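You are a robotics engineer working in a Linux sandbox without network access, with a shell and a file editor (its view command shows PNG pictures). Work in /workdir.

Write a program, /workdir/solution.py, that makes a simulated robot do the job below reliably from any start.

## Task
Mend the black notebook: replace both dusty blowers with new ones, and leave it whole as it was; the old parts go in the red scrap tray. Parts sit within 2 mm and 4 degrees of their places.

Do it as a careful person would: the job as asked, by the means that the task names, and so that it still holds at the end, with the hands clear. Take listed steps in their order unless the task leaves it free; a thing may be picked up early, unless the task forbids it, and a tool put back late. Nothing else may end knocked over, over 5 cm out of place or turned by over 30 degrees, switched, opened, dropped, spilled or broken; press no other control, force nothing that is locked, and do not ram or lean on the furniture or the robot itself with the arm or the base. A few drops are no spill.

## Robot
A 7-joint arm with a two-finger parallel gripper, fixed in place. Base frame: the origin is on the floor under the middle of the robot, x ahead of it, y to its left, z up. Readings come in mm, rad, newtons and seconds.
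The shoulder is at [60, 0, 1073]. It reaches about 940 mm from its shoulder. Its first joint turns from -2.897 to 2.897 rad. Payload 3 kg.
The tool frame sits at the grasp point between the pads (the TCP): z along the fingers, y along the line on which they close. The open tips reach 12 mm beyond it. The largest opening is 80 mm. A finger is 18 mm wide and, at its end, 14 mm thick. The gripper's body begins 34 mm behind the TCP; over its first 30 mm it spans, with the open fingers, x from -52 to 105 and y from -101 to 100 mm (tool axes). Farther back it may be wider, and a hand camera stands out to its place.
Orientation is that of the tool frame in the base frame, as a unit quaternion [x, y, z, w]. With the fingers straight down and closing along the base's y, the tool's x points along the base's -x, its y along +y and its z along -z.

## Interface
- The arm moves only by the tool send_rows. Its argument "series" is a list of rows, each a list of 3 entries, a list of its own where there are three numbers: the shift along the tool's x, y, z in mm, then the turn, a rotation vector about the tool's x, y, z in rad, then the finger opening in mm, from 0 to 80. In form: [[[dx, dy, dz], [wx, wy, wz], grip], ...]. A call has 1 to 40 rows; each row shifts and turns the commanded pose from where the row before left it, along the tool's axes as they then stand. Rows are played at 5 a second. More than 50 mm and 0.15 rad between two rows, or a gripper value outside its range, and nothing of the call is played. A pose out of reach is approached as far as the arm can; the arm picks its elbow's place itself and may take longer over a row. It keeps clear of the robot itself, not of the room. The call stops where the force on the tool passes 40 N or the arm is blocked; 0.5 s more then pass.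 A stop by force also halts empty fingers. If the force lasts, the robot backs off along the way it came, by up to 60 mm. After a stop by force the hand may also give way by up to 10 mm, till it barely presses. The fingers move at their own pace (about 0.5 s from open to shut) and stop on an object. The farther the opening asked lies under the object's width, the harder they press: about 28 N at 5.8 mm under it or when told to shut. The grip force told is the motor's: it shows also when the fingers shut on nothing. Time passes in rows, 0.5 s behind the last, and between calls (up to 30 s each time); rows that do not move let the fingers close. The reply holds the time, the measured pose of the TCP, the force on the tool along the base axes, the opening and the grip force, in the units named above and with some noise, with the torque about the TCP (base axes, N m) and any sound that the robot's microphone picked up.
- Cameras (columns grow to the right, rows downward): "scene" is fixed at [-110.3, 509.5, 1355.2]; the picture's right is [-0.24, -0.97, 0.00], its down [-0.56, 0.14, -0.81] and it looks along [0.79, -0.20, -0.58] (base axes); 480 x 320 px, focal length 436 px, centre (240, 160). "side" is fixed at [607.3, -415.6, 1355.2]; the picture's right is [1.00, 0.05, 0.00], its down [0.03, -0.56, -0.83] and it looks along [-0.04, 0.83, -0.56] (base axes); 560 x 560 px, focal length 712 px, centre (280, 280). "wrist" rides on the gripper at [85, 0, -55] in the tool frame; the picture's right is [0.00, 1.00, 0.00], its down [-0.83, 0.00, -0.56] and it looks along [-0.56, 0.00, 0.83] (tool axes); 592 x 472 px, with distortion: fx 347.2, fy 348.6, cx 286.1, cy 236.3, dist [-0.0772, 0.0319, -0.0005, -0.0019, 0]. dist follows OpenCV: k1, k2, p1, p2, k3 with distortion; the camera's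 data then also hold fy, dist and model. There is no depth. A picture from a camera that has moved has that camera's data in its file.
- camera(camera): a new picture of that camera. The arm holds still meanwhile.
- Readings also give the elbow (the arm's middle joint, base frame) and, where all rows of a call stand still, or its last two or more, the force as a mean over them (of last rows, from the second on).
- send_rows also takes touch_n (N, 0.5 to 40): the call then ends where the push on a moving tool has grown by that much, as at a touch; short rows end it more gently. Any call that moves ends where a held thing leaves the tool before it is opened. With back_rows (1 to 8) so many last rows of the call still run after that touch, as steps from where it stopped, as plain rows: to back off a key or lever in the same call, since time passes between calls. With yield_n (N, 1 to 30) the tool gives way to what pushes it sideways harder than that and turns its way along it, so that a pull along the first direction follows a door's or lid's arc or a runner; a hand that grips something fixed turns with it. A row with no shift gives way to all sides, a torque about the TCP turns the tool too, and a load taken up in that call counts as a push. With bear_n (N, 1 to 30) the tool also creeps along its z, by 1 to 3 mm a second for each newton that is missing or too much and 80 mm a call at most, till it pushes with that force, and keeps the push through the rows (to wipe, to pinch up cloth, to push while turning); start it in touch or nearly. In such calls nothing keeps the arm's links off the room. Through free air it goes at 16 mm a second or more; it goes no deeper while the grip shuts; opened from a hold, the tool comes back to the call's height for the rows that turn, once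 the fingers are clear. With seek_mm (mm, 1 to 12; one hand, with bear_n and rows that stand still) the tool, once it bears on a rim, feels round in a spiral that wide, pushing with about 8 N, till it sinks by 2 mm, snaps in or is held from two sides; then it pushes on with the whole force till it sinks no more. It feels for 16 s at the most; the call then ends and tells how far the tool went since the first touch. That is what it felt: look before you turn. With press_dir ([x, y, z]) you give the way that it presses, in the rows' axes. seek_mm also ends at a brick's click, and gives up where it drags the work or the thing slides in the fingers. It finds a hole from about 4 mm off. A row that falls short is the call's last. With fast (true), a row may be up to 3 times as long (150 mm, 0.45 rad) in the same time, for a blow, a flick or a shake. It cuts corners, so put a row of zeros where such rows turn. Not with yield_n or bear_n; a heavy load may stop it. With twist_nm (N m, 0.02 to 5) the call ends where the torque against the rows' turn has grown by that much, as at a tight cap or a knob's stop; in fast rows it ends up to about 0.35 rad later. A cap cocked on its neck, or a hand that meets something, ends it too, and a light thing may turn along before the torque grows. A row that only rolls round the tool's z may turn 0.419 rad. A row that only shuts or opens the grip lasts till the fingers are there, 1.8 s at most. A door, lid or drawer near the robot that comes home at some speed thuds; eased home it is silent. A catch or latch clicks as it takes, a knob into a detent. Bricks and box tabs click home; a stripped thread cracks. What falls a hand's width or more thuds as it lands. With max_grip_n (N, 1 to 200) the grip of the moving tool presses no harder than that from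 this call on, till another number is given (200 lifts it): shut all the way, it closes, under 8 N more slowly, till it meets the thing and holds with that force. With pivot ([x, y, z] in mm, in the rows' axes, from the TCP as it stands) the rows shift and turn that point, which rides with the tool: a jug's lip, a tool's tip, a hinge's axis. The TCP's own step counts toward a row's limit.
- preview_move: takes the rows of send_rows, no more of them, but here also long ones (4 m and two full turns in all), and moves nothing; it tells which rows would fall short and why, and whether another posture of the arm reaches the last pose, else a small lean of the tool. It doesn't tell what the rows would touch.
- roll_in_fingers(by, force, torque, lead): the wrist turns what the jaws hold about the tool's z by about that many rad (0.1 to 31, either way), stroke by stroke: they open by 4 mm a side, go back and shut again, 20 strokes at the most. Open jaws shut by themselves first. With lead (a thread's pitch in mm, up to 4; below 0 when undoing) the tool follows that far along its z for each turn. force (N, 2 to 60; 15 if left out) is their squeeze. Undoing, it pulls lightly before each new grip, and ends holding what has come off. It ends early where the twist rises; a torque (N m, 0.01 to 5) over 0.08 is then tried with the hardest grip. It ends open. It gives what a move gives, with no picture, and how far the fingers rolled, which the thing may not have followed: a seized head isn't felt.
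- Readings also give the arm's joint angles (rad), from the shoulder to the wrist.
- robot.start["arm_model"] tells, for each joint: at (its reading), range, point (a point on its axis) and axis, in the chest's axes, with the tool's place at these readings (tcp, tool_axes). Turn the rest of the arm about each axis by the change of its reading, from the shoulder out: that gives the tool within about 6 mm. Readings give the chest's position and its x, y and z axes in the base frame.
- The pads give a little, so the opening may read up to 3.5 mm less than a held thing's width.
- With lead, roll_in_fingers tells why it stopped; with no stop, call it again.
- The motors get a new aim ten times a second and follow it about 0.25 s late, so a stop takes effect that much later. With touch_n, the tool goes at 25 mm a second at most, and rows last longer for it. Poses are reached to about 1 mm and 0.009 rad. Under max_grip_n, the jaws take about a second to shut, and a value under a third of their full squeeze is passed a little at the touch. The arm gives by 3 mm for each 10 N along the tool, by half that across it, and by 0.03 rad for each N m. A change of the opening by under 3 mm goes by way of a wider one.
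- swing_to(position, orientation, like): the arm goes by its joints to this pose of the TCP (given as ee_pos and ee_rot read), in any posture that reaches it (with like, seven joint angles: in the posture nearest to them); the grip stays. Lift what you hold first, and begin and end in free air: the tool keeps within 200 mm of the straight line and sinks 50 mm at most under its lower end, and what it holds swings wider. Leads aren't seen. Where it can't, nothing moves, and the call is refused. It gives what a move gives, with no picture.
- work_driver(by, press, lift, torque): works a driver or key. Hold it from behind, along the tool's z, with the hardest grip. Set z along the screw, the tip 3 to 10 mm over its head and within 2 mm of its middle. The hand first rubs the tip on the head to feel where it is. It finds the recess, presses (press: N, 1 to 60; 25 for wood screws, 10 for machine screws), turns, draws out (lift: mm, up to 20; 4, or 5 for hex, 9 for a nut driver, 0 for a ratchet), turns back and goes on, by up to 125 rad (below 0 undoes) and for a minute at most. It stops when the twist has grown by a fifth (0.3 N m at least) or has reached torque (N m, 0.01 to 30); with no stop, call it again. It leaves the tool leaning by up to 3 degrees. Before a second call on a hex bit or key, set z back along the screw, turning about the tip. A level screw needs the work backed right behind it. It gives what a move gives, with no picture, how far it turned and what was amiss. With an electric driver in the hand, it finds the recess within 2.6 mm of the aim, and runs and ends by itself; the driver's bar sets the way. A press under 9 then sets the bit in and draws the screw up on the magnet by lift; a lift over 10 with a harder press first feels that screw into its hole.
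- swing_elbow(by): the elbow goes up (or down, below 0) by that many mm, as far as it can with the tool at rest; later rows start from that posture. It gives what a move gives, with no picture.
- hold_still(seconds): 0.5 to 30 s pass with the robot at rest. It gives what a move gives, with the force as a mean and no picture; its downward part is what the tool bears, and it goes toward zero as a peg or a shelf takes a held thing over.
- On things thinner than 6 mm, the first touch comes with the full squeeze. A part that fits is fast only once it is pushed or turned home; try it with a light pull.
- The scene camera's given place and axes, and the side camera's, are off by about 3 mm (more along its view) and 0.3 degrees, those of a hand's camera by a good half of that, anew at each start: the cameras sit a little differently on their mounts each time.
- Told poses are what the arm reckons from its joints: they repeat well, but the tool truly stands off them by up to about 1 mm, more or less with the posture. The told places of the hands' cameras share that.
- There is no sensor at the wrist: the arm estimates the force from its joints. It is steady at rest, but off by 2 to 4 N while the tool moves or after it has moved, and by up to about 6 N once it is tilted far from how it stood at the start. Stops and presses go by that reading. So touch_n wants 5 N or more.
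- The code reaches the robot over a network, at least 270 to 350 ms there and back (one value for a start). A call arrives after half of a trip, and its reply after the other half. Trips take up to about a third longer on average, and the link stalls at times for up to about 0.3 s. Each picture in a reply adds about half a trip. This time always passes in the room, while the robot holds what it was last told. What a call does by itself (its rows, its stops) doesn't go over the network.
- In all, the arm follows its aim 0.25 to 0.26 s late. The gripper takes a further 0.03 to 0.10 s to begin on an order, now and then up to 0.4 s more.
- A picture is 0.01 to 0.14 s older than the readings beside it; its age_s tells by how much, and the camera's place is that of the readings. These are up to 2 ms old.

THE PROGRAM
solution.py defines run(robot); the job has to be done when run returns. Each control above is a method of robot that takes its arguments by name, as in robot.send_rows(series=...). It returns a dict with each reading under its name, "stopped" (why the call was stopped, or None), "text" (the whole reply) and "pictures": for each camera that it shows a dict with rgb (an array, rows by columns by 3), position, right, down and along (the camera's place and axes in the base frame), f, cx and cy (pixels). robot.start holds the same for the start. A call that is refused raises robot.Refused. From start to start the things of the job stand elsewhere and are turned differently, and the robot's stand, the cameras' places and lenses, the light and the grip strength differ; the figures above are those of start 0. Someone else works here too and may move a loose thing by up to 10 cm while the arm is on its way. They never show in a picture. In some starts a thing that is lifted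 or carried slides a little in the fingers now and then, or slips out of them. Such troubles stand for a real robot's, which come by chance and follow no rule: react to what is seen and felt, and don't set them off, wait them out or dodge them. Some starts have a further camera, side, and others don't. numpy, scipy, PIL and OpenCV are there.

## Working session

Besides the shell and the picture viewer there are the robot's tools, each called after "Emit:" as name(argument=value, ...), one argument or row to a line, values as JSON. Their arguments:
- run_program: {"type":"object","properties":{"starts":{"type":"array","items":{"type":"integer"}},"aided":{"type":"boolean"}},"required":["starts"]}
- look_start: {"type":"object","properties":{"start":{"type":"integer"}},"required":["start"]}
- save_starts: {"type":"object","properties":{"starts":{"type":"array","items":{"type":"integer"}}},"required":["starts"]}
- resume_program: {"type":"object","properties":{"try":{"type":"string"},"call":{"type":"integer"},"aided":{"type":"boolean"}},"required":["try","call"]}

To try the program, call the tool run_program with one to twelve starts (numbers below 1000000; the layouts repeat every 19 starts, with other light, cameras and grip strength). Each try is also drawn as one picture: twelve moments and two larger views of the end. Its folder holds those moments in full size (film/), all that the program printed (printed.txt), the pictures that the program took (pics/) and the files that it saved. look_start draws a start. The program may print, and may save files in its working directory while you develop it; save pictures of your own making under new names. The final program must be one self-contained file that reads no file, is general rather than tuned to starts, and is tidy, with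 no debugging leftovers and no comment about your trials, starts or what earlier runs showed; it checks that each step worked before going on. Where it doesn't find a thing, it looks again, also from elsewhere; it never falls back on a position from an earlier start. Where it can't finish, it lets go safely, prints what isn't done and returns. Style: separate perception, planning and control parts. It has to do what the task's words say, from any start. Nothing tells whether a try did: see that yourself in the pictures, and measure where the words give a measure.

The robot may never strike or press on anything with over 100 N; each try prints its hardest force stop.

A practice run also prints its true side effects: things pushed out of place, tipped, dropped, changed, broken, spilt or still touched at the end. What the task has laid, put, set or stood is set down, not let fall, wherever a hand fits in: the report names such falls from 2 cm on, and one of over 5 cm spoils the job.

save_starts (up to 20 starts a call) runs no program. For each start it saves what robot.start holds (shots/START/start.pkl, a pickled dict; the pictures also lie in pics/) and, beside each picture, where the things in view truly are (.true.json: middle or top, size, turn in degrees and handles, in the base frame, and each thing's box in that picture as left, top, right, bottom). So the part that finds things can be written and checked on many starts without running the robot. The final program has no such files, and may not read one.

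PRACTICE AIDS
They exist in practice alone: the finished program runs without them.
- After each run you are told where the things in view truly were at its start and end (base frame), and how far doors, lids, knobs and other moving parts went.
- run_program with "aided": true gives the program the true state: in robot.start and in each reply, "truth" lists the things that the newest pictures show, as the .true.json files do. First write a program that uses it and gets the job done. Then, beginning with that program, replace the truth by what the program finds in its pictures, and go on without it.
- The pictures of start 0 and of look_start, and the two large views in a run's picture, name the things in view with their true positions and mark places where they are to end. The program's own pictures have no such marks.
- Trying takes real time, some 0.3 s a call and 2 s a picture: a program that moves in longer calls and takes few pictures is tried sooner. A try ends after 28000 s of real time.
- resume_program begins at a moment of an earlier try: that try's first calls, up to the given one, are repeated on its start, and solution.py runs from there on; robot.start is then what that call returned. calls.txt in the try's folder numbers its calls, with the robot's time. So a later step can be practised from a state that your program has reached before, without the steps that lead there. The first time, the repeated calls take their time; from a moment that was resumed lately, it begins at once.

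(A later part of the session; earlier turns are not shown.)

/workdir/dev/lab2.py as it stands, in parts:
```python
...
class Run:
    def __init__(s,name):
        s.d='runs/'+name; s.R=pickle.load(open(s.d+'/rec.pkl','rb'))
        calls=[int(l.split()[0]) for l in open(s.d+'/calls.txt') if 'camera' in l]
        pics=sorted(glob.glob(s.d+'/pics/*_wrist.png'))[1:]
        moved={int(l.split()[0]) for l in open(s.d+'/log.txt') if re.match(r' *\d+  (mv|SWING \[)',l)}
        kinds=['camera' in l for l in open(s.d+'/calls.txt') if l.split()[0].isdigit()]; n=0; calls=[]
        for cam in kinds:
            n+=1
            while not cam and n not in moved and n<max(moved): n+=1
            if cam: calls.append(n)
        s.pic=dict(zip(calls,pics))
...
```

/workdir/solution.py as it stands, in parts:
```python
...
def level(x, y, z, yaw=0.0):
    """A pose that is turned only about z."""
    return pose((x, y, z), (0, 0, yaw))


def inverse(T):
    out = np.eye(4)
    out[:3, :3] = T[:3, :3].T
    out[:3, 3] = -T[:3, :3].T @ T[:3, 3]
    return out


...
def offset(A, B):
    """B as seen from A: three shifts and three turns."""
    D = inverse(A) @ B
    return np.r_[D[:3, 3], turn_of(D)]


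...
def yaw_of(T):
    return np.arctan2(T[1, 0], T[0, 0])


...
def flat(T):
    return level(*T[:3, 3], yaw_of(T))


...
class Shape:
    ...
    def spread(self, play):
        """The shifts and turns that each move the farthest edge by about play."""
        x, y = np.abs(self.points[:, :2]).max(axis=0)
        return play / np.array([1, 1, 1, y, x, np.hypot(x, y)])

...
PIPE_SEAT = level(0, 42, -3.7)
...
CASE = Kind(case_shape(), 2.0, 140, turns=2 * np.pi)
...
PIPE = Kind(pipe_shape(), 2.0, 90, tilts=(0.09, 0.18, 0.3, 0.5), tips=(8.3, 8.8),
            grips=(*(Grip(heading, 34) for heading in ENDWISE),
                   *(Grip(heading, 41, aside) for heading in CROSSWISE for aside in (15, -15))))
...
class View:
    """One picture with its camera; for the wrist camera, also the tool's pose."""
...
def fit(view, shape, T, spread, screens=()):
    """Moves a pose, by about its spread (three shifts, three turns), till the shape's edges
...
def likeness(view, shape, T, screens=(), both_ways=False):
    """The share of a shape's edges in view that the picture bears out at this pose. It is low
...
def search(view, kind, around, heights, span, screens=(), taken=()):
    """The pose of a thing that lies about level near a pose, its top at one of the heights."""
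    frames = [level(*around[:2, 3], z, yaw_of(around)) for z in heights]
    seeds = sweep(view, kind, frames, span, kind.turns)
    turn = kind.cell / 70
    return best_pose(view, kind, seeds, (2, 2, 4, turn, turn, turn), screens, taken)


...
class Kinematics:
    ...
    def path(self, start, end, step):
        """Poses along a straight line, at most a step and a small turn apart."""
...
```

View /workdir/runs/049_start1008/film.png

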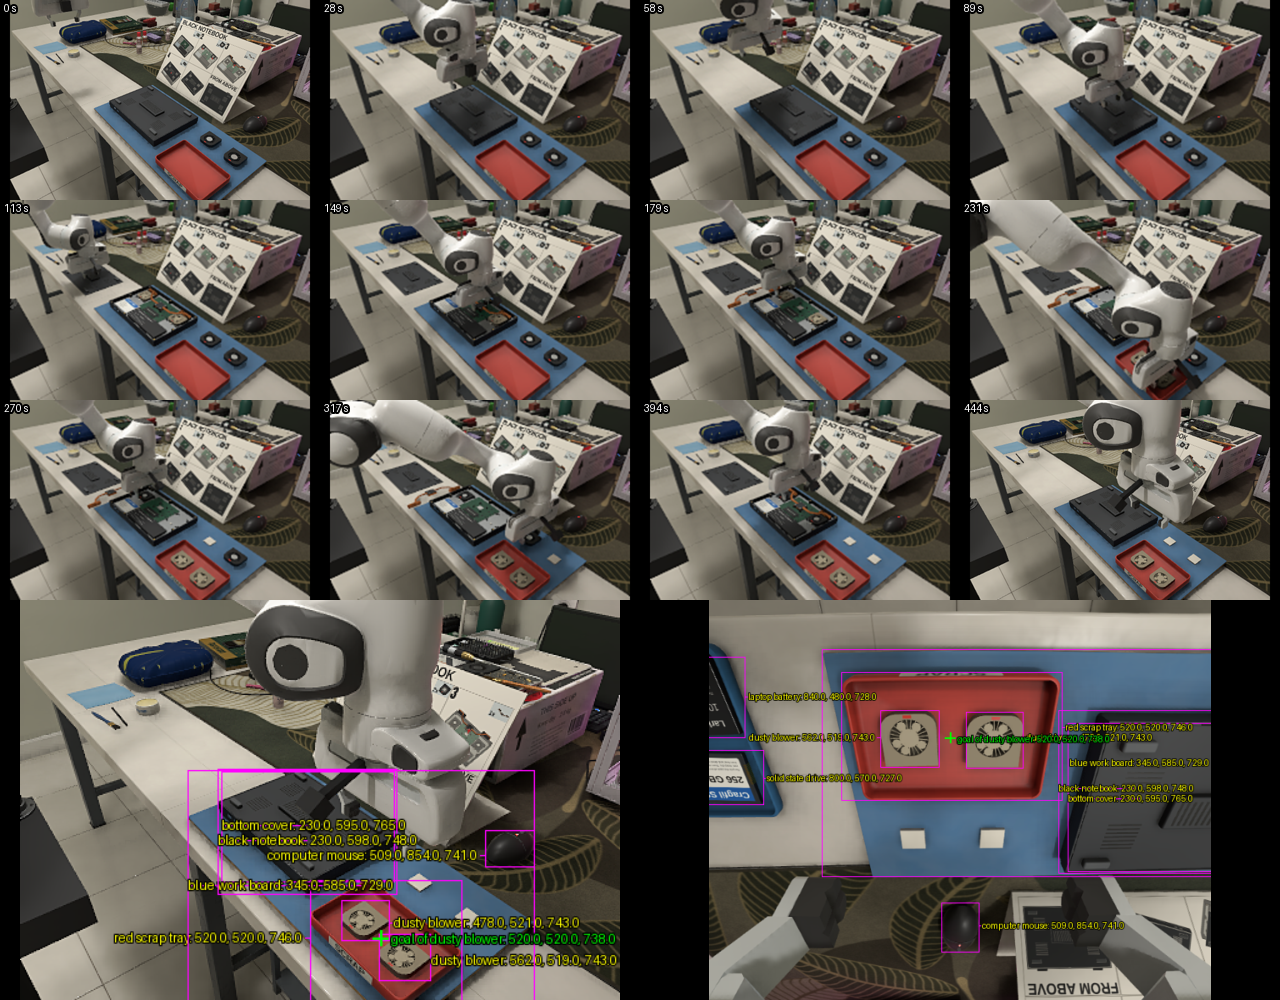

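Emit:
run_program(
  starts=[1012,1013,1014,1015,1016,1017,1018,1019,1020,1021],
)

```text
start 1012: the program ran to its end; ended at 396 s after 193 calls; force stops 0; side effects: none; picture: runs/050_start1012/film.png
truly, at the start (base frame, mm): new blower middle [370.0, 605.0, 744.0], turned 0.0 degrees; new blower middle [470.0, 605.0, 744.0], turned 0.0 degrees; bottom cover middle [130.0, 545.0, 765.0], turned 0.0 degrees; scrap top [420.0, 470.0, 738.0], turned 0.0 degrees; black notebook middle [130.0, 548.0, 748.0], turned 0.0 degrees; notebook leaflet middle [141.0, 799.0, 857.0], turned -1.0 degrees
truly, at the end (base frame, mm): new blower middle [32.0, 586.0, 750.0], turned 0.0 degrees; new blower middle [228.0, 586.0, 750.0], turned 0.0 degrees; bottom cover middle [130.0, 544.0, 765.0], turned 0.0 degrees; dusty blower middle [378.0, 471.0, 743.0], turned 0.0 degrees; dusty blower middle [463.0, 467.0, 743.0], turned 0.0 degrees; scrap top [420.0, 470.0, 738.0], turned 0.0 degrees; red scrap tray middle [420.0, 470.0, 746.0], turned 0.0 degrees; blue work board middle [245.0, 535.0, 729.0], turned 0.0 degrees; solid state drive middle [700.0, 520.0, 727.0], turned -2.0 degrees; black notebook middle [130.0, 547.0, 748.0], turned 0.0 degrees; laptop battery middle [740.0, 430.0, 728.0], turned 1.0 degrees; computer mouse middle [409.0, 804.0, 741.0], turned -4.0 degrees
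truly, parts that move: laptop lid turns from 0 (shut) to 130 (open) degrees: -0 at the start, -0 to -0 on the way, -0 at the end

start 1013: the program ran to its end; ended at 413 s after 203 calls; force stops 0; side effects: none; picture: runs/050_start1013/film.png
truly, at the start (base frame, mm): new blower middle [583.0, 202.0, 744.0], turned -45.0 degrees; new blower middle [654.0, 131.0, 744.0], turned -45.0 degrees; bottom cover middle [371.0, 329.0, 765.0], turned -45.0 degrees; scrap top [523.0, 71.0, 738.0], turned -45.0 degrees; black notebook middle [373.0, 331.0, 748.0], turned -45.0 degrees; notebook leaflet middle [555.0, 511.0, 857.0], turned -46.0 degrees; blue work board middle [445.0, 241.0, 729.0], turned -45.0 degrees
truly, at the end (base frame, mm): new blower middle [331.0, 427.0, 750.0], turned -45.0 degrees; new blower middle [470.0, 289.0, 750.0], turned -45.0 degrees; bottom cover middle [371.0, 329.0, 765.0], turned -45.0 degrees; dusty blower middle [491.0, 100.0, 743.0], turned -46.0 degrees; dusty blower middle [553.0, 41.0, 743.0], turned -45.0 degrees; scrap top [523.0, 71.0, 738.0], turned -45.0 degrees; red scrap tray middle [523.0, 71.0, 746.0], turned -45.0 degrees; blue work board middle [445.0, 241.0, 729.0], turned -45.0 degrees; solid state drive middle [757.0, -92.0, 727.0], turned -47.0 degrees; black notebook middle [373.0, 331.0, 748.0], turned -45.0 degrees; laptop battery middle [721.0, -184.0, 728.0], turned -44.0 degrees; computer mouse middle [752.0, 315.0, 741.0], turned -49.0 degrees
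truly, parts that move: laptop lid turns from 0 (shut) to 130 (open) degrees: -0 at the start, -0 to -0 on the way, -0 at the end

start 1014: the program ran to its end; ended at 429 s after 211 calls; force stops 0; side effects: none; picture: runs/050_start1014/film.png
truly, at the start (base frame, mm): new blower middle [470.0, 655.0, 744.0], turned 0.0 degrees; new blower middle [570.0, 655.0, 744.0], turned 0.0 degrees; bottom cover middle [230.0, 595.0, 765.0], turned 0.0 degrees; scrap top [520.0, 520.0, 738.0], turned 0.0 degrees; black notebook middle [230.0, 598.0, 748.0], turned 0.0 degrees; blue work board middle [345.0, 585.0, 729.0], turned 0.0 degrees; red scrap tray middle [520.0, 520.0, 746.0], turned 0.0 degrees
truly, at the end (base frame, mm): new blower middle [132.0, 637.0, 750.0], turned 0.0 degrees; new blower middle [328.0, 637.0, 750.0], turned 0.0 degrees; bottom cover middle [230.0, 595.0, 765.0], turned 0.0 degrees; dusty blower middle [478.0, 521.0, 743.0], turned 0.0 degrees; dusty blower middle [563.0, 521.0, 743.0], turned 0.0 degrees; scrap top [520.0, 520.0, 738.0], turned 0.0 degrees; red scrap tray middle [520.0, 520.0, 746.0], turned 0.0 degrees; blue work board middle [345.0, 585.0, 729.0], turned 0.0 degrees; solid state drive middle [800.0, 570.0, 727.0], turned -2.0 degrees; black notebook middle [230.0, 598.0, 748.0], turned 0.0 degrees; laptop battery middle [840.0, 480.0, 728.0], turned 1.0 degrees; computer mouse middle [509.0, 854.0, 741.0], turned -4.0 degrees
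truly, parts that move: laptop lid turns from 0 (shut) to 130 (open) degrees: -0 at the start, -0 to -0 on the way, -0 at the end

start 1015: the program ran to its end; ended at 389 s after 195 calls; force stops 0; side effects: none; picture: runs/050_start1015/film.png
truly, at the start (base frame, mm): new blower middle [505.0, -270.0, 744.0], turned -90.0 degrees; new blower middle [505.0, -370.0, 744.0], turned -90.0 degrees; bottom cover middle [445.0, -30.0, 765.0], turned -90.0 degrees; scrap top [370.0, -320.0, 738.0], turned -90.0 degrees; black notebook middle [448.0, -30.0, 748.0], turned -90.0 degrees
truly, at the end (base frame, mm): new blower middle [486.0, 68.0, 750.0], turned -90.0 degrees; new blower middle [486.0, -128.0, 750.0], turned -90.0 degrees; bottom cover middle [444.0, -30.0, 765.0], turned -90.0 degrees; dusty blower middle [368.0, -277.0, 743.0], turned -90.0 degrees; dusty blower middle [370.0, -363.0, 743.0], turned -90.0 degrees; scrap top [370.0, -320.0, 738.0], turned -90.0 degrees; red scrap tray middle [370.0, -320.0, 746.0], turned -90.0 degrees; blue work board middle [435.0, -145.0, 729.0], turned -90.0 degrees; solid state drive middle [420.0, -600.0, 727.0], turned -92.0 degrees; black notebook middle [447.0, -30.0, 748.0], turned -90.0 degrees; laptop battery middle [330.0, -640.0, 728.0], turned -89.0 degrees; computer mouse middle [704.0, -309.0, 741.0], turned -94.0 degrees
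truly, parts that move: laptop lid turns from 0 (shut) to 130 (open) degrees: -0 at the start, -0 to -0 on the way, -0 at the end

start 1016: the program ran to its end; ended at 415 s after 204 calls; force stops 0; side effects: none; picture: runs/050_start1016/film.png
truly, at the start (base frame, mm): new blower middle [555.0, -320.0, 744.0], turned -90.0 degrees; new blower middle [555.0, -420.0, 744.0], turned -90.0 degrees; bottom cover middle [495.0, -80.0, 765.0], turned -90.0 degrees; scrap top [420.0, -370.0, 738.0], turned -90.0 degrees; red scrap tray middle [420.0, -370.0, 746.0], turned -90.0 degrees; blue work board middle [485.0, -195.0, 729.0], turned -90.0 degrees; solid state drive middle [470.0, -650.0, 727.0], turned -92.0 degrees; laptop battery middle [380.0, -690.0, 728.0], turned -89.0 degrees
truly, at the end (base frame, mm): new blower middle [536.0, 18.0, 750.0], turned -90.0 degrees; new blower middle [536.0, -178.0, 750.0], turned -90.0 degrees; bottom cover middle [494.0, -80.0, 765.0], turned -90.0 degrees; dusty blower middle [419.0, -330.0, 743.0], turned -90.0 degrees; dusty blower middle [420.0, -412.0, 743.0], turned -90.0 degrees; scrap top [420.0, -370.0, 738.0], turned -90.0 degrees; red scrap tray middle [420.0, -370.0, 746.0], turned -90.0 degrees; blue work board middle [485.0, -195.0, 729.0], turned -90.0 degrees; solid state drive middle [470.0, -650.0, 727.0], turned -92.0 degrees; black notebook middle [497.0, -80.0, 748.0], turned -90.0 degrees; laptop battery middle [380.0, -690.0, 728.0], turned -89.0 degrees; computer mouse middle [754.0, -359.0, 741.0], turned -94.0 degrees
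truly, parts that move: laptop lid turns from 0 (shut) to 130 (open) degrees: -0 at the start, -0 to -0 on the way, -0 at the end

start 1017: the program ran to its end; ended at 409 s after 194 calls; force stops 0; side effects: none; picture: runs/050_start1017/film.png
truly, at the start (base frame, mm): new blower middle [370.0, 555.0, 744.0], turned 0.0 degrees; new blower middle [470.0, 555.0, 744.0], turned 0.0 degrees; bottom cover middle [130.0, 495.0, 765.0], turned 0.0 degrees; scrap top [420.0, 420.0, 738.0], turned 0.0 degrees; black notebook middle [130.0, 498.0, 748.0], turned 0.0 degrees; blue work board middle [245.0, 485.0, 729.0], turned 0.0 degrees; notebook leaflet middle [133.0, 764.0, 857.0], turned -2.0 degrees
truly, at the end (base frame, mm): new blower middle [32.0, 537.0, 750.0], turned 0.0 degrees; new blower middle [228.0, 536.0, 750.0], turned 0.0 degrees; bottom cover middle [130.0, 494.0, 765.0], turned 0.0 degrees; dusty blower middle [374.0, 424.0, 743.0], turned -1.0 degrees; dusty blower middle [462.0, 420.0, 743.0], turned 0.0 degrees; scrap top [420.0, 420.0, 738.0], turned 0.0 degrees; red scrap tray middle [420.0, 420.0, 746.0], turned 0.0 degrees; blue work board middle [245.0, 485.0, 729.0], turned 0.0 degrees; solid state drive middle [700.0, 470.0, 727.0], turned -2.0 degrees; black notebook middle [130.0, 497.0, 748.0], turned 0.0 degrees; laptop battery middle [740.0, 380.0, 728.0], turned 1.0 degrees; computer mouse middle [409.0, 754.0, 741.0], turned -4.0 degrees
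truly, parts that move: laptop lid turns from 0 (shut) to 130 (open) degrees: -0 at the start, -0 to -0 on the way, -0 at the end

start 1018: the program ran to its end; ended at 395 s after 193 calls; force stops 0; side effects: none; picture: runs/050_start1018/film.png
truly, at the start (base frame, mm): new blower middle [470.0, 605.0, 744.0], turned 0.0 degrees; new blower middle [570.0, 605.0, 744.0], turned 0.0 degrees; bottom cover middle [230.0, 545.0, 765.0], turned 0.0 degrees; scrap top [520.0, 470.0, 738.0], turned 0.0 degrees; red scrap tray middle [520.0, 470.0, 746.0], turned 0.0 degrees
truly, at the end (base frame, mm): new blower middle [132.0, 587.0, 750.0], turned 0.0 degrees; new blower middle [328.0, 587.0, 750.0], turned 0.0 degrees; bottom cover middle [230.0, 545.0, 765.0], turned 0.0 degrees; dusty blower middle [475.0, 470.0, 743.0], turned 0.0 degrees; dusty blower middle [562.0, 470.0, 743.0], turned 0.0 degrees; scrap top [520.0, 470.0, 738.0], turned 0.0 degrees; red scrap tray middle [520.0, 470.0, 746.0], turned 0.0 degrees; blue work board middle [345.0, 535.0, 729.0], turned 0.0 degrees; solid state drive middle [800.0, 520.0, 727.0], turned -2.0 degrees; black notebook middle [230.0, 548.0, 748.0], turned 0.0 degrees; laptop battery middle [840.0, 430.0, 728.0], turned 1.0 degrees; computer mouse middle [509.0, 804.0, 741.0], turned -4.0 degrees
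truly, parts that move: laptop lid turns from 0 (shut) to 130 (open) degrees: -0 at the start, -0 to -0 on the way, -0 at the end

start 1019: the program ran to its end; ended at 389 s after 193 calls; force stops 0; side effects: none; picture: runs/050_start1019/film.png
truly, at the start (base frame, mm): new blower middle [370.0, 655.0, 744.0], turned 0.0 degrees; new blower middle [470.0, 655.0, 744.0], turned 0.0 degrees; bottom cover middle [130.0, 595.0, 765.0], turned 0.0 degrees; scrap top [420.0, 520.0, 738.0], turned 0.0 degrees; blue work board middle [245.0, 585.0, 729.0], turned 0.0 degrees; black notebook middle [130.0, 598.0, 748.0], turned 0.0 degrees; red scrap tray middle [420.0, 520.0, 746.0], turned 0.0 degrees
truly, at the end (base frame, mm): new blower middle [32.0, 636.0, 750.0], turned 0.0 degrees; new blower middle [228.0, 636.0, 750.0], turned 0.0 degrees; bottom cover middle [130.0, 594.0, 765.0], turned 0.0 degrees; dusty blower middle [374.0, 521.0, 743.0], turned 0.0 degrees; dusty blower middle [461.0, 519.0, 743.0], turned -1.0 degrees; scrap top [420.0, 520.0, 738.0], turned 0.0 degrees; red scrap tray middle [420.0, 520.0, 746.0], turned 0.0 degrees; blue work board middle [245.0, 585.0, 729.0], turned 0.0 degrees; solid state drive middle [700.0, 570.0, 727.0], turned -2.0 degrees; black notebook middle [130.0, 597.0, 748.0], turned 0.0 degrees; laptop battery middle [740.0, 480.0, 728.0], turned 1.0 degrees; computer mouse middle [409.0, 854.0, 741.0], turned -4.0 degrees
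truly, parts that move: laptop lid turns from 0 (shut) to 130 (open) degrees: -0 at the start, -0 to -0 on the way, -0 at the end

start 1020: the program ran to its end; ended at 409 s after 193 calls; force stops 0; side effects: none; picture: runs/050_start1020/film.png
truly, at the start (base frame, mm): new blower middle [370.0, 555.0, 744.0], turned 0.0 degrees; new blower middle [470.0, 555.0, 744.0], turned 0.0 degrees; bottom cover middle [130.0, 495.0, 765.0], turned 0.0 degrees; scrap top [420.0, 420.0, 738.0], turned 0.0 degrees; red scrap tray middle [420.0, 420.0, 746.0], turned 0.0 degrees; blue work board middle [245.0, 485.0, 729.0], turned 0.0 degrees
truly, at the end (base frame, mm): new blower middle [32.0, 537.0, 750.0], turned 0.0 degrees; new blower middle [228.0, 537.0, 750.0], turned 0.0 degrees; bottom cover middle [130.0, 495.0, 765.0], turned 0.0 degrees; dusty blower middle [377.0, 419.0, 743.0], turned 0.0 degrees; dusty blower middle [462.0, 420.0, 743.0], turned 0.0 degrees; scrap top [420.0, 420.0, 738.0], turned 0.0 degrees; red scrap tray middle [420.0, 420.0, 746.0], turned 0.0 degrees; blue work board middle [245.0, 485.0, 729.0], turned 0.0 degrees; solid state drive middle [700.0, 470.0, 727.0], turned -2.0 degrees; black notebook middle [130.0, 498.0, 748.0], turned 0.0 degrees; laptop battery middle [740.0, 380.0, 728.0], turned 1.0 degrees; computer mouse middle [409.0, 754.0, 741.0], turned -4.0 degrees
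truly, parts that move: laptop lid turns from 0 (shut) to 130 (open) degrees: -0 at the start, -0 to -0 on the way, -0 at the end

start 1021: the program ran to its end; ended at 426 s after 211 calls; force stops 0; side effects: none; picture: runs/050_start1021/film.png
truly, at the start (base frame, mm): new blower middle [689.0, 96.0, 744.0], turned -45.0 degrees; new blower middle [760.0, 25.0, 744.0], turned -45.0 degrees; bottom cover middle [477.0, 223.0, 765.0], turned -45.0 degrees; scrap top [629.0, -35.0, 738.0], turned -45.0 degrees; red scrap tray middle [629.0, -35.0, 746.0], turned -45.0 degrees; blue work board middle [551.0, 135.0, 729.0], turned -45.0 degrees
truly, at the end (base frame, mm): new blower middle [437.0, 322.0, 750.0], turned -45.0 degrees; new blower middle [576.0, 183.0, 750.0], turned -45.0 degrees; bottom cover middle [477.0, 223.0, 765.0], turned -45.0 degrees; dusty blower middle [596.0, -3.0, 743.0], turned -45.0 degrees; dusty blower middle [659.0, -64.0, 743.0], turned -45.0 degrees; scrap top [629.0, -35.0, 738.0], turned -45.0 degrees; red scrap tray middle [629.0, -35.0, 746.0], turned -45.0 degrees; blue work board middle [552.0, 135.0, 729.0], turned -45.0 degrees; solid state drive middle [863.0, -198.0, 727.0], turned -47.0 degrees; black notebook middle [479.0, 225.0, 748.0], turned -45.0 degrees; laptop battery middle [827.0, -290.0, 728.0], turned -44.0 degrees; computer mouse middle [858.0, 209.0, 741.0], turned -49.0 degrees
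truly, parts that move: laptop lid turns from 0 (shut) to 130 (open) degrees: -0 at the start, -0 to -0 on the way, -0 at the end
```

```bash
cd /workdir && cat runs/049_start1000/pics/002_wrist.json | head -c 700; echo; cat runs/049_start10*/printed.txt runs/050_start10*/printed.txt | head; cat > dev/audit.py <<'EOF'
import sys,glob,json,numpy as np,cv2
sys.path.insert(0,'/workdir')
from solution import *
from PIL import Image
def load(f):
    d=json.load(open(f[:-4]+'.json')); d['rgb']=np.array(Image.open(f).convert('RGB')); return d
tiles=[]
for run in sorted(glob.glob('runs/0[45][90]_start10*')):
    fs=sorted(glob.glob(run+'/pics/*_wrist.png'))
    vs=[View(load(f),np.eye(4)) for f in fs]
    # the notebook's place: middle of the last seating of the cover
    guess=vs[-2].tool; out=None
    for k in range(len(fs)-9,len(fs)-22,-1):
        v=vs[k]
        if v.tool[2,3]<900: continue
        C=search(v,CASE,flat(level(*guess[:2,3],762)),[762],60)
        if C is None: continue
        P=fit(v,PIPE.shape,C@PIPE_SEAT,PIPE.shape.spread(2.0),[(C,CASE.shape.solids)])
        o=offset(C@PIPE_SEAT,P); out=(k,likeness(v,PIPE.shape,P,[(C,CASE.shape.solids)]),o); break
    k,l,o=out
    print(run[-4:],len(fs),'pics; pipe like %.2f off mm'%l,np.round(o[:3],1),'deg',np.round(np.degrees(o[3:]),1))
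    t=cv2.resize(load(fs[k])['rgb'][40:350,20:570],(320,180)); cv2.putText(t,run[-4:],(4,16),0,.55,(255,255,0),2); tiles.append(t)
tiles+= [np.zeros_like(tiles[0])]*(-len(tiles)%4)
Image.fromarray(np.vstack([np.hstack(tiles[i:i+4]) for i in range(0,len(tiles),4)])).save('dev/audit.png')
EOF
python3 dev/audit.py
```

```text
{"position": [127.6, 445.9, 1105.2], "right": [-0.989, 0.1485, 0.0023], "down": [0.1238, 0.8159, 0.5647], "along": [0.0819, 0.5587, -0.8253], "f": 347.2, "cx": 286.1, "cy": 236.3, "fy": 348.6, "dist": [-0.0772, 0.0319, -0.0005, -0.0019, 0], "model": "radial", "age_s": 0.037}
1000 60 pics; pipe like 0.75 off mm [-0.  -0.1  0.4] deg [ 0.7  0.  -0.1]
1001 60 pics; pipe like 0.77 off mm [ 0.  -0.1  0.4] deg [0.2 0.  0.2]
1002 70 pics; pipe like 0.76 off mm [ 0.1 -0.3  1.2] deg [ 0.   0.  -0.1]
1003 65 pics; pipe like 0.78 off mm [ 0.  -0.1  0.3] deg [0.3 0.1 0. ]
1004 65 pics; pipe like 0.77 off mm [ 0.  -0.2  0.6] deg [ 0.5 -0.1  0.1]
1005 60 pics; pipe like 0.81 off mm [ 0.   0.1 -0.3] deg [0.9 0.1 0.2]
1006 60 pics; pipe like 0.79 off mm [ 0.  -0.   0.1] deg [0.5 0.1 0. ]
1007 60 pics; pipe like 0.80 off mm [ 0.  -0.1  0.4] deg [0.4 0.1 0.1]
1008 68 pics; pipe like 0.80 off mm [ 0.  0. -0.] deg [0.3 0.1 0. ]
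1009 60 pics; pipe like 0.83 off mm [ 0.1  0.  -0.2] deg [0.8 0.1 0.1]
1010 64 pics; pipe like 0.79 off mm [ 0.   0.1 -0.3] deg [0.9 0.1 0.2]
1011 60 pics; pipe like 0.78 off mm [ 0.  -0.1 -0.1] deg [ 1.3  0.  -0. ]
1012 60 pics; pipe like 0.76 off mm [ 0.1 -0.1  0.3] deg [0.6 0.1 0. ]
1013 66 pics; pipe like 0.75 off mm [ 0.  -0.1  0.4] deg [ 0.1  0.1 -0.1]
1014 65 pics; pipe like 0.81 off mm [ 0.   0.1 -0.3] deg [ 0.6 -0.   0.2]
1015 61 pics; pipe like 0.79 off mm [ 0.1 -0.   0. ] deg [0.3 0.1 0.1]
1016 64 pics; pipe like 0.79 off mm [0.  0.  0.1] deg [0.9 0.  0.3]
1017 60 pics; pipe like 0.82 off mm [ 0.  0. -0.] deg [0.5 0.1 0.1]
1018 60 pics; pipe like 0.83 off mm [ 0.1  0.1 -0.4] deg [0.9 0.1 0.2]
1019 60 pics; pipe like 0.84 off mm [ 0.   0.1 -0.5] deg [0.9 0.1 0.1]
1020 60 pics; pipe like 0.82 off mm [-0.   0.1 -0.2] deg [1.  0.1 0. ]
1021 67 pics; pipe like 0.82 off mm [ 0.1  0.  -0.1] deg [ 0.5  0.1 -0. ]
```

View /workdir/dev/audit.png

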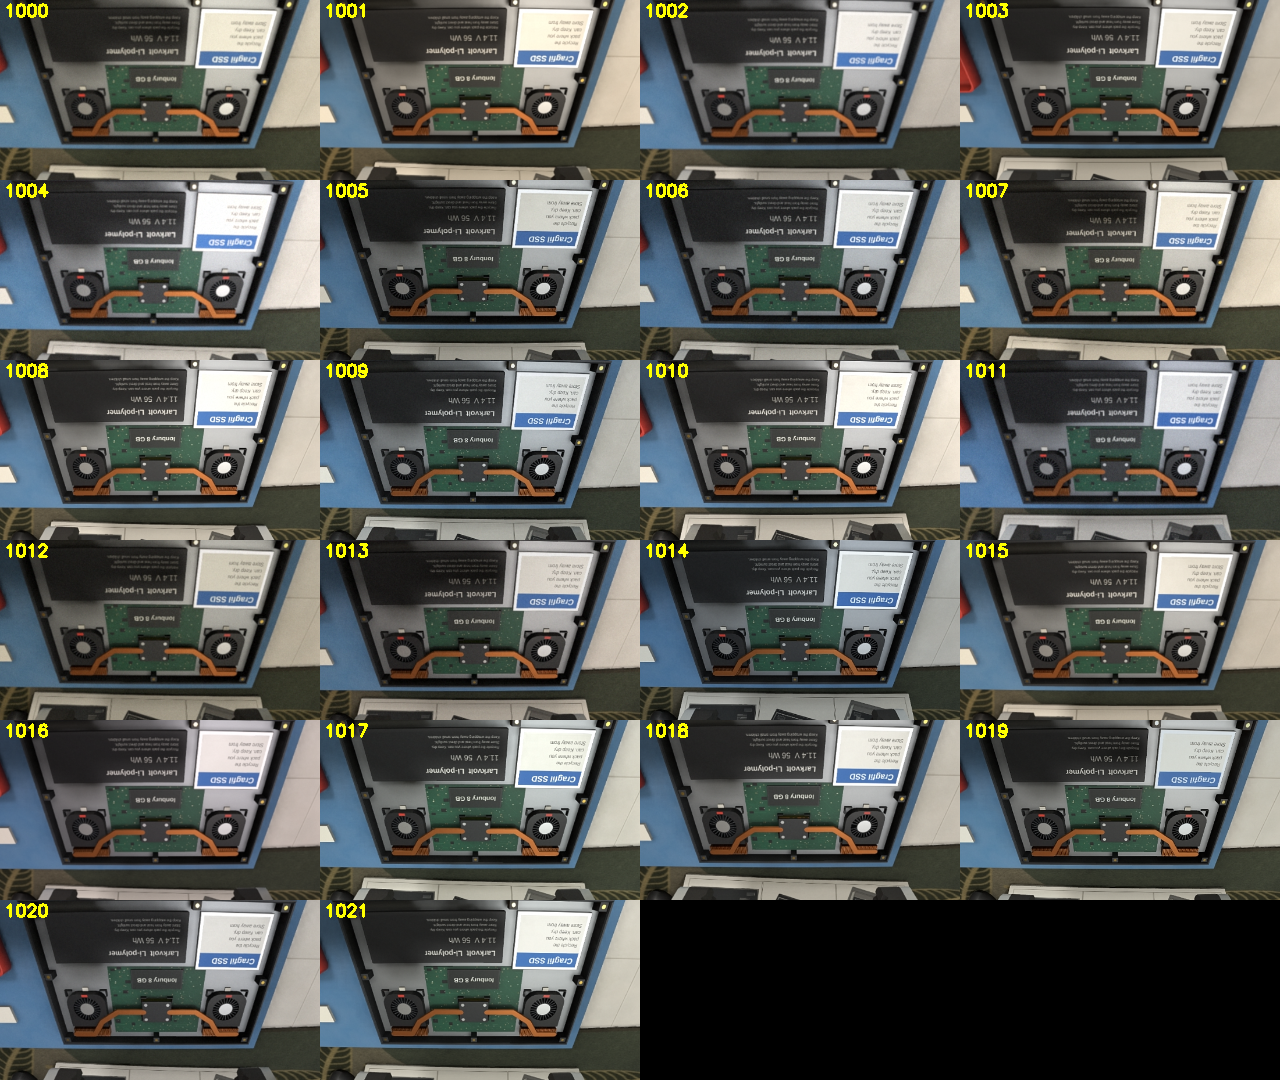

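```bash
cd /workdir && cat > dev/audit2.py <<'EOF'
import sys,glob,json,numpy as np
sys.path.insert(0,'/workdir')
from solution import *
from PIL import Image
def load(f):
    d=json.load(open(f[:-4]+'.json')); d['rgb']=np.zeros((472,592,3),np.uint8); return d
for n in sys.argv[1:]:
    run=glob.glob('runs/0[45][90]_start'+n)[0]
    fs=sorted(glob.glob(run+'/pics/*_wrist.png'))
    T=[View(load(f),np.eye(4)).tool for f in fs]
    c=T[-2][:3,3]; yaw=np.round((yaw_of(T[-2])%np.pi)/(np.pi/4))*np.pi/4
    B=level(c[0],c[1],762,yaw)
    if (inverse(B)@T[-1])[0,3]<0: B=B@level(0,0,0,np.pi)
    print(n,' '.join('%s:%d,%d,%d'%(f[-13:-10],*(inverse(B)@t)[:3,3]) for f,t in list(zip(fs,T))[9:]))
EOF
python3 dev/audit2.py 1000 1002 1003 1004 1008 1010 1013 1014 1015 1016 1021
```

```text
1000 024:0,1,11 033:-169,-38,189 035:300,-97,228 038:0,1,117 041:0,0,36 046:0,1,19 049:-440,-37,0 059:-440,-37,78 063:0,-27,175 066:0,43,90 068:0,42,24 073:0,42,8 076:-243,-49,3 085:-243,-48,65 087:-97,43,63 090:-97,43,22 094:-98,42,7 097:247,-73,24 106:247,-73,58 108:97,43,64 110:98,42,22 115:97,42,6 117:331,-72,15 126:332,-73,57 128:239,63,55 131:240,61,17 135:240,61,1 138:-97,42,19 142:-96,42,6 150:-97,42,63 152:341,64,56 154:340,61,18 158:340,61,1 161:99,42,30 165:99,42,7 172:99,43,63 175:-244,-50,63 177:-245,-49,-3 181:-244,-49,-18 184:0,42,29 188:0,42,7 195:0,42,90 198:1,-28,173 200:29,0,89 202:-440,-39,79 204:-440,-38,-2 209:-440,-38,-18 211:0,0,28 215:0,0,21 223:0,0,119 225:290,-103,175
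1002 024:0,0,12 029:-169,-40,190 031:300,-100,230 034:0,1,118 037:0,0,38 042:0,0,21 045:-440,-41,2 055:-439,-40,84 058:0,-29,176 061:1,42,90 063:0,42,24 068:0,43,8 071:-243,-50,2 080:-243,-50,66 083:-97,42,64 085:-97,41,23 090:-97,42,7 092:247,-74,25 102:246,-74,58 104:98,43,64 106:99,42,23 111:98,42,6 113:330,-75,16 122:332,-74,61 124:239,61,56 127:241,60,17 131:240,60,2 134:-97,44,20 138:-96,43,10 146:-96,42,67 148:341,62,58 150:340,60,18 155:339,59,2 159:119,43,99 162:121,44,74 164:120,44,32 169:121,45,16 171:98,42,26 176:99,42,6 183:99,42,64 186:-245,-47,63 188:-244,-48,-2 192:-244,-49,-17 194:0,42,29 199:0,42,7 206:0,42,90 214:-1,-28,174 216:30,0,90 218:-441,-40,78 221:-440,-40,-2 225:-439,-40,-18 229:-392,-49,139 232:1,-28,174 234:30,0,90 236:-440,-42,79 238:-440,-42,-2 242:-440,-42,-18 245:0,0,30 249:0,0,21 257:0,0,118 259:289,-102,176
1003 024:0,1,11 033:-169,-38,189 035:300,-98,231 038:0,1,118 041:0,1,37 046:0,1,20 049:-440,-38,2 059:-440,-39,79 063:0,-29,175 066:0,42,89 068:0,42,24 073:0,42,7 076:-244,-39,1 085:-244,-38,65 087:-98,43,64 090:-98,43,23 095:-98,43,7 097:238,-49,25 106:235,-48,57 108:97,42,63 111:96,42,22 115:97,42,6 118:320,-47,15 127:323,-47,57 129:239,61,58 131:239,60,17 136:240,60,2 138:-97,43,20 142:-98,42,7 150:-97,42,64 152:339,62,61 155:340,62,19 159:340,61,2 161:239,61,1 170:239,61,58 172:239,61,57 175:239,61,18 179:239,61,1 181:98,43,29 186:97,42,6 193:98,42,63 195:-245,-40,63 198:-244,-39,-2 202:-244,-39,-18 204:0,43,30 209:0,42,8 216:0,42,91 218:0,-28,174 220:29,0,90 223:-439,-38,80 225:-441,-39,-1 229:-440,-38,-17 232:0,0,30 236:0,0,22 243:0,0,119 245:280,-76,175
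1004 024:0,0,11 033:-168,-39,189 035:301,-98,229 038:0,0,117 041:1,0,36 046:1,0,20 049:-439,-41,0 059:-438,-40,78 063:0,-29,176 066:0,41,90 068:1,41,24 073:1,41,8 076:-242,-41,2 085:-242,-40,65 087:-97,42,63 090:-96,41,22 095:-97,41,7 097:248,-73,27 106:246,-74,58 108:98,42,63 111:98,41,22 115:99,41,6 118:330,-73,16 127:332,-74,58 129:230,61,55 131:231,59,16 136:232,59,2 138:-105,40,18 142:-105,40,6 150:-108,41,63 152:340,46,57 155:340,43,18 159:341,43,1 161:240,46,0 170:239,41,56 172:231,61,58 174:231,61,17 179:231,62,1 181:90,41,29 185:90,41,7 193:87,41,63 195:-244,-40,63 197:-244,-40,-2 202:-243,-40,-18 204:0,41,30 208:0,41,7 216:0,41,91 223:0,-30,175 226:30,0,91 228:-440,-41,78 230:-439,-41,-1 235:-439,-40,-18 237:0,0,30 241:0,0,21 249:0,0,118 251:290,-104,176
1008 024:0,0,12 033:-169,-39,189 035:300,-99,230 038:0,1,118 041:0,0,37 046:0,0,21 049:-441,-39,1 059:-439,-39,79 063:0,-27,174 066:0,42,90 068:0,42,24 073:0,42,8 076:-242,-40,1 085:-243,-40,65 087:-98,41,64 090:-98,42,23 094:-98,42,6 097:247,-74,23 106:247,-74,57 108:98,42,64 110:97,42,23 115:98,42,7 117:332,-74,15 126:333,-74,58 128:239,58,61 131:240,59,18 135:240,60,2 138:-97,42,19 142:-97,42,6 150:-97,41,63 152:339,44,58 154:340,43,17 159:340,44,1 161:240,42,0 170:239,37,56 172:240,58,59 174:240,59,17 179:239,58,1 181:97,41,30 185:98,42,8 193:97,42,64 195:-245,-39,63 197:-245,-39,-2 200:-246,-45,124 203:-268,-59,66 205:-269,-59,0 209:-269,-58,-16 211:0,43,32 216:0,42,9 223:0,42,92 225:0,-28,176 228:29,0,90 230:-440,-40,78 232:-440,-40,-1 236:-439,-40,-18 239:1,-1,29 243:0,0,26 250:0,0,123 252:290,-103,175
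1010 025:0,2,11 030:-170,-38,190 033:299,-96,230 036:1,1,117 039:0,1,36 044:0,0,20 047:-440,-37,2 057:-440,-37,79 060:1,-28,174 063:0,42,89 065:0,42,23 070:0,42,8 075:-91,2,123 078:-29,39,100 080:-30,39,33 086:-30,39,16 088:-228,-47,1 098:-229,-48,66 100:-98,42,63 102:-98,42,22 107:-97,43,6 109:248,-72,25 119:247,-72,58 121:98,43,63 123:97,43,23 128:98,42,7 130:332,-73,16 139:332,-73,57 141:240,59,61 143:240,61,18 148:240,61,1 150:-97,43,18 155:-97,43,6 162:-97,43,63 164:340,61,61 167:340,61,17 171:340,61,2 173:98,42,29 178:98,42,7 185:98,41,63 187:-245,-49,63 190:-246,-49,-2 194:-246,-48,-18 196:0,42,30 201:1,41,7 208:0,42,90 216:0,-28,174 218:30,0,89 220:-440,-37,79 222:-440,-38,-2 227:-441,-37,-18 229:0,0,28 233:0,0,21 241:0,0,117 243:289,-102,175
1013 024:0,1,11 029:-170,-39,189 031:300,-97,229 034:0,1,117 037:0,0,36 042:0,0,20 045:-441,-38,2 055:-441,-39,78 058:0,-26,173 061:0,43,88 063:0,43,22 068:0,42,7 071:-244,-49,1 080:-244,-48,64 083:-98,43,63 085:-98,43,23 090:-98,43,6 092:246,-71,22 101:245,-72,57 103:98,44,63 106:97,43,21 110:97,43,5 113:330,-72,15 122:331,-74,57 124:238,60,60 126:239,60,17 131:239,61,1 133:-98,42,20 138:-98,42,7 145:-98,42,63 148:339,62,59 150:338,62,16 154:338,61,0 157:97,43,28 161:97,43,6 169:97,43,63 171:-245,-49,63 173:-245,-49,-2 177:-245,-49,-18 180:-1,42,29 184:0,42,7 187:0,42,7 195:0,41,89 197:0,-27,173 199:29,1,89 202:-441,-38,78 204:-441,-38,-2 207:-441,-51,140 210:0,-28,173 212:29,0,88 214:-496,-57,79 216:-497,-57,-2 221:-497,-57,-18 223:-1,0,27 227:0,1,20 235:0,0,117 237:289,-102,174
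1014 024:0,0,11 033:-169,-38,189 035:299,-98,229 038:0,1,117 041:0,1,36 046:0,1,19 049:-440,-37,1 059:-439,-39,78 063:0,-29,174 066:0,42,89 068:0,42,24 073:0,43,7 076:-243,-49,1 085:-243,-48,70 088:-97,42,63 090:-97,43,23 095:-98,43,7 097:248,-74,23 106:248,-73,57 108:98,43,63 111:98,43,23 115:98,43,7 118:332,-73,15 127:332,-73,57 129:240,61,58 131:240,61,17 136:239,61,1 138:-97,44,18 143:-97,43,6 150:-97,43,63 153:339,46,55 155:340,45,17 159:340,45,0 161:238,46,0 170:239,41,56 173:239,62,58 175:238,62,17 179:239,61,1 181:98,43,29 186:98,43,6 193:98,43,63 195:-244,-48,65 198:-244,-48,-1 202:-244,-48,-18 204:0,43,30 209:0,43,7 216:0,43,90 218:0,-27,174 221:30,0,89 223:-440,-37,77 225:-439,-38,-3 229:-439,-39,-18 232:0,1,29 236:0,0,21 243:0,0,118 246:290,-101,175
1015 024:0,0,11 029:-170,-40,189 031:300,-98,229 034:0,0,116 037:0,0,36 042:0,0,19 045:-440,-40,0 055:-440,-39,79 058:0,-26,174 061:0,43,89 063:0,42,23 068:0,42,7 071:-244,-49,2 080:-244,-48,65 087:-97,42,63 089:-97,41,22 094:-97,41,6 096:247,-74,24 105:246,-75,58 107:97,41,63 110:98,41,22 114:97,41,5 117:329,-75,14 126:331,-74,56 128:239,58,60 130:239,59,17 135:239,59,1 137:-98,41,19 142:-97,40,7 149:-97,41,63 152:339,60,59 154:339,61,17 158:339,60,0 161:98,41,29 165:97,42,6 173:98,41,62 175:-245,-50,63 177:-245,-50,-2 181:-246,-49,-18 184:0,42,30 188:0,42,7 191:0,41,7 199:0,41,89 201:0,-29,174 203:29,0,89 205:-441,-40,77 208:-440,-38,-3 212:-441,-39,-19 214:0,1,29 219:0,0,21 226:0,0,118 228:289,-102,174
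1016 024:1,2,11 033:-169,-37,189 036:299,-95,227 039:1,2,117 042:1,2,36 047:1,2,20 050:-440,-38,1 060:-438,-38,77 063:0,-24,174 066:0,45,89 068:0,44,23 073:0,44,7 076:-244,-37,1 085:-243,-38,65 088:-97,43,63 090:-97,43,22 095:-97,43,6 097:248,-70,23 106:250,-71,57 108:98,43,63 111:98,43,23 115:98,43,6 118:333,-72,16 127:331,-72,58 129:239,61,60 131:240,63,17 136:240,62,1 138:-97,43,20 143:-96,44,7 150:-97,43,63 153:340,63,57 155:340,63,18 159:340,62,1 164:247,55,98 166:261,56,56 168:261,56,16 173:260,56,0 175:98,43,29 179:97,43,6 187:98,43,63 189:-244,-37,63 191:-244,-38,-1 196:-244,-36,-18 198:0,43,29 202:1,43,7 210:0,43,89 212:0,-27,174 214:30,1,89 217:-439,-37,79 219:-440,-38,-2 223:-440,-38,-18 226:0,0,28 230:0,1,20 237:0,0,117 240:289,-102,175
1021 024:0,1,12 029:-169,-41,189 031:300,-97,229 034:1,1,117 037:0,1,36 042:0,0,21 045:-441,-38,0 055:-441,-39,78 058:0,-29,176 061:0,41,91 063:1,42,24 068:0,43,8 073:-64,12,125 076:-4,40,95 078:-4,40,29 083:-4,40,13 085:-243,-49,2 095:-244,-49,70 097:-96,42,63 099:-97,41,22 104:-97,42,7 106:247,-76,26 116:245,-75,58 118:98,42,64 120:98,42,23 125:98,42,7 127:328,-75,17 136:332,-74,59 138:241,58,61 140:241,60,18 145:240,61,2 147:-97,43,19 152:-97,42,6 159:-97,42,63 162:340,62,57 164:340,62,18 168:340,61,2 170:98,43,29 175:98,42,7 182:98,43,63 188:-245,-49,63 190:-245,-48,-2 193:-245,-55,125 196:-272,-63,66 198:-271,-63,0 202:-272,-63,-16 204:0,42,33 209:0,42,10 216:0,41,91 218:0,-28,175 221:30,0,89 223:-440,-37,78 225:-439,-38,-2 229:-440,-38,-18 232:1,0,29 236:0,0,21 243:0,0,118 245:290,-101,176
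```

```bash
cd /workdir && python3 - <<'EOF'
import glob,numpy as np,cv2
from PIL import Image
rows=[[('1008','195'),('1008','197'),('1021','188'),('1021','190')],
      [('1013','202'),('1013','204'),('1002','159'),('1002','229')],
      [('1010','075'),('1016','164'),('1021','073'),('1013','207')]]
out=[]
for r in rows:
    ts=[]
    for n,k in r:
        f=glob.glob('runs/0[45][90]_start%s/pics/%s_wrist.png'%(n,k))[0]
        t=cv2.resize(np.array(Image.open(f).convert('RGB')),(370,295)); cv2.putText(t,n+' '+k,(4,18),0,.6,(255,255,0),2); ts.append(t)
    out.append(np.hstack(ts))
Image.fromarray(np.vstack(out)).save('dev/audit_events.png')
EOF
md5sum solution.py dev/final_candidate.py runs/050_start1021/solution.py
```

```text
952b02f29949a06106e39a417d82bc56  solution.py
952b02f29949a06106e39a417d82bc56  dev/final_candidate.py
952b02f29949a06106e39a417d82bc56  runs/050_start1021/solution.py
```

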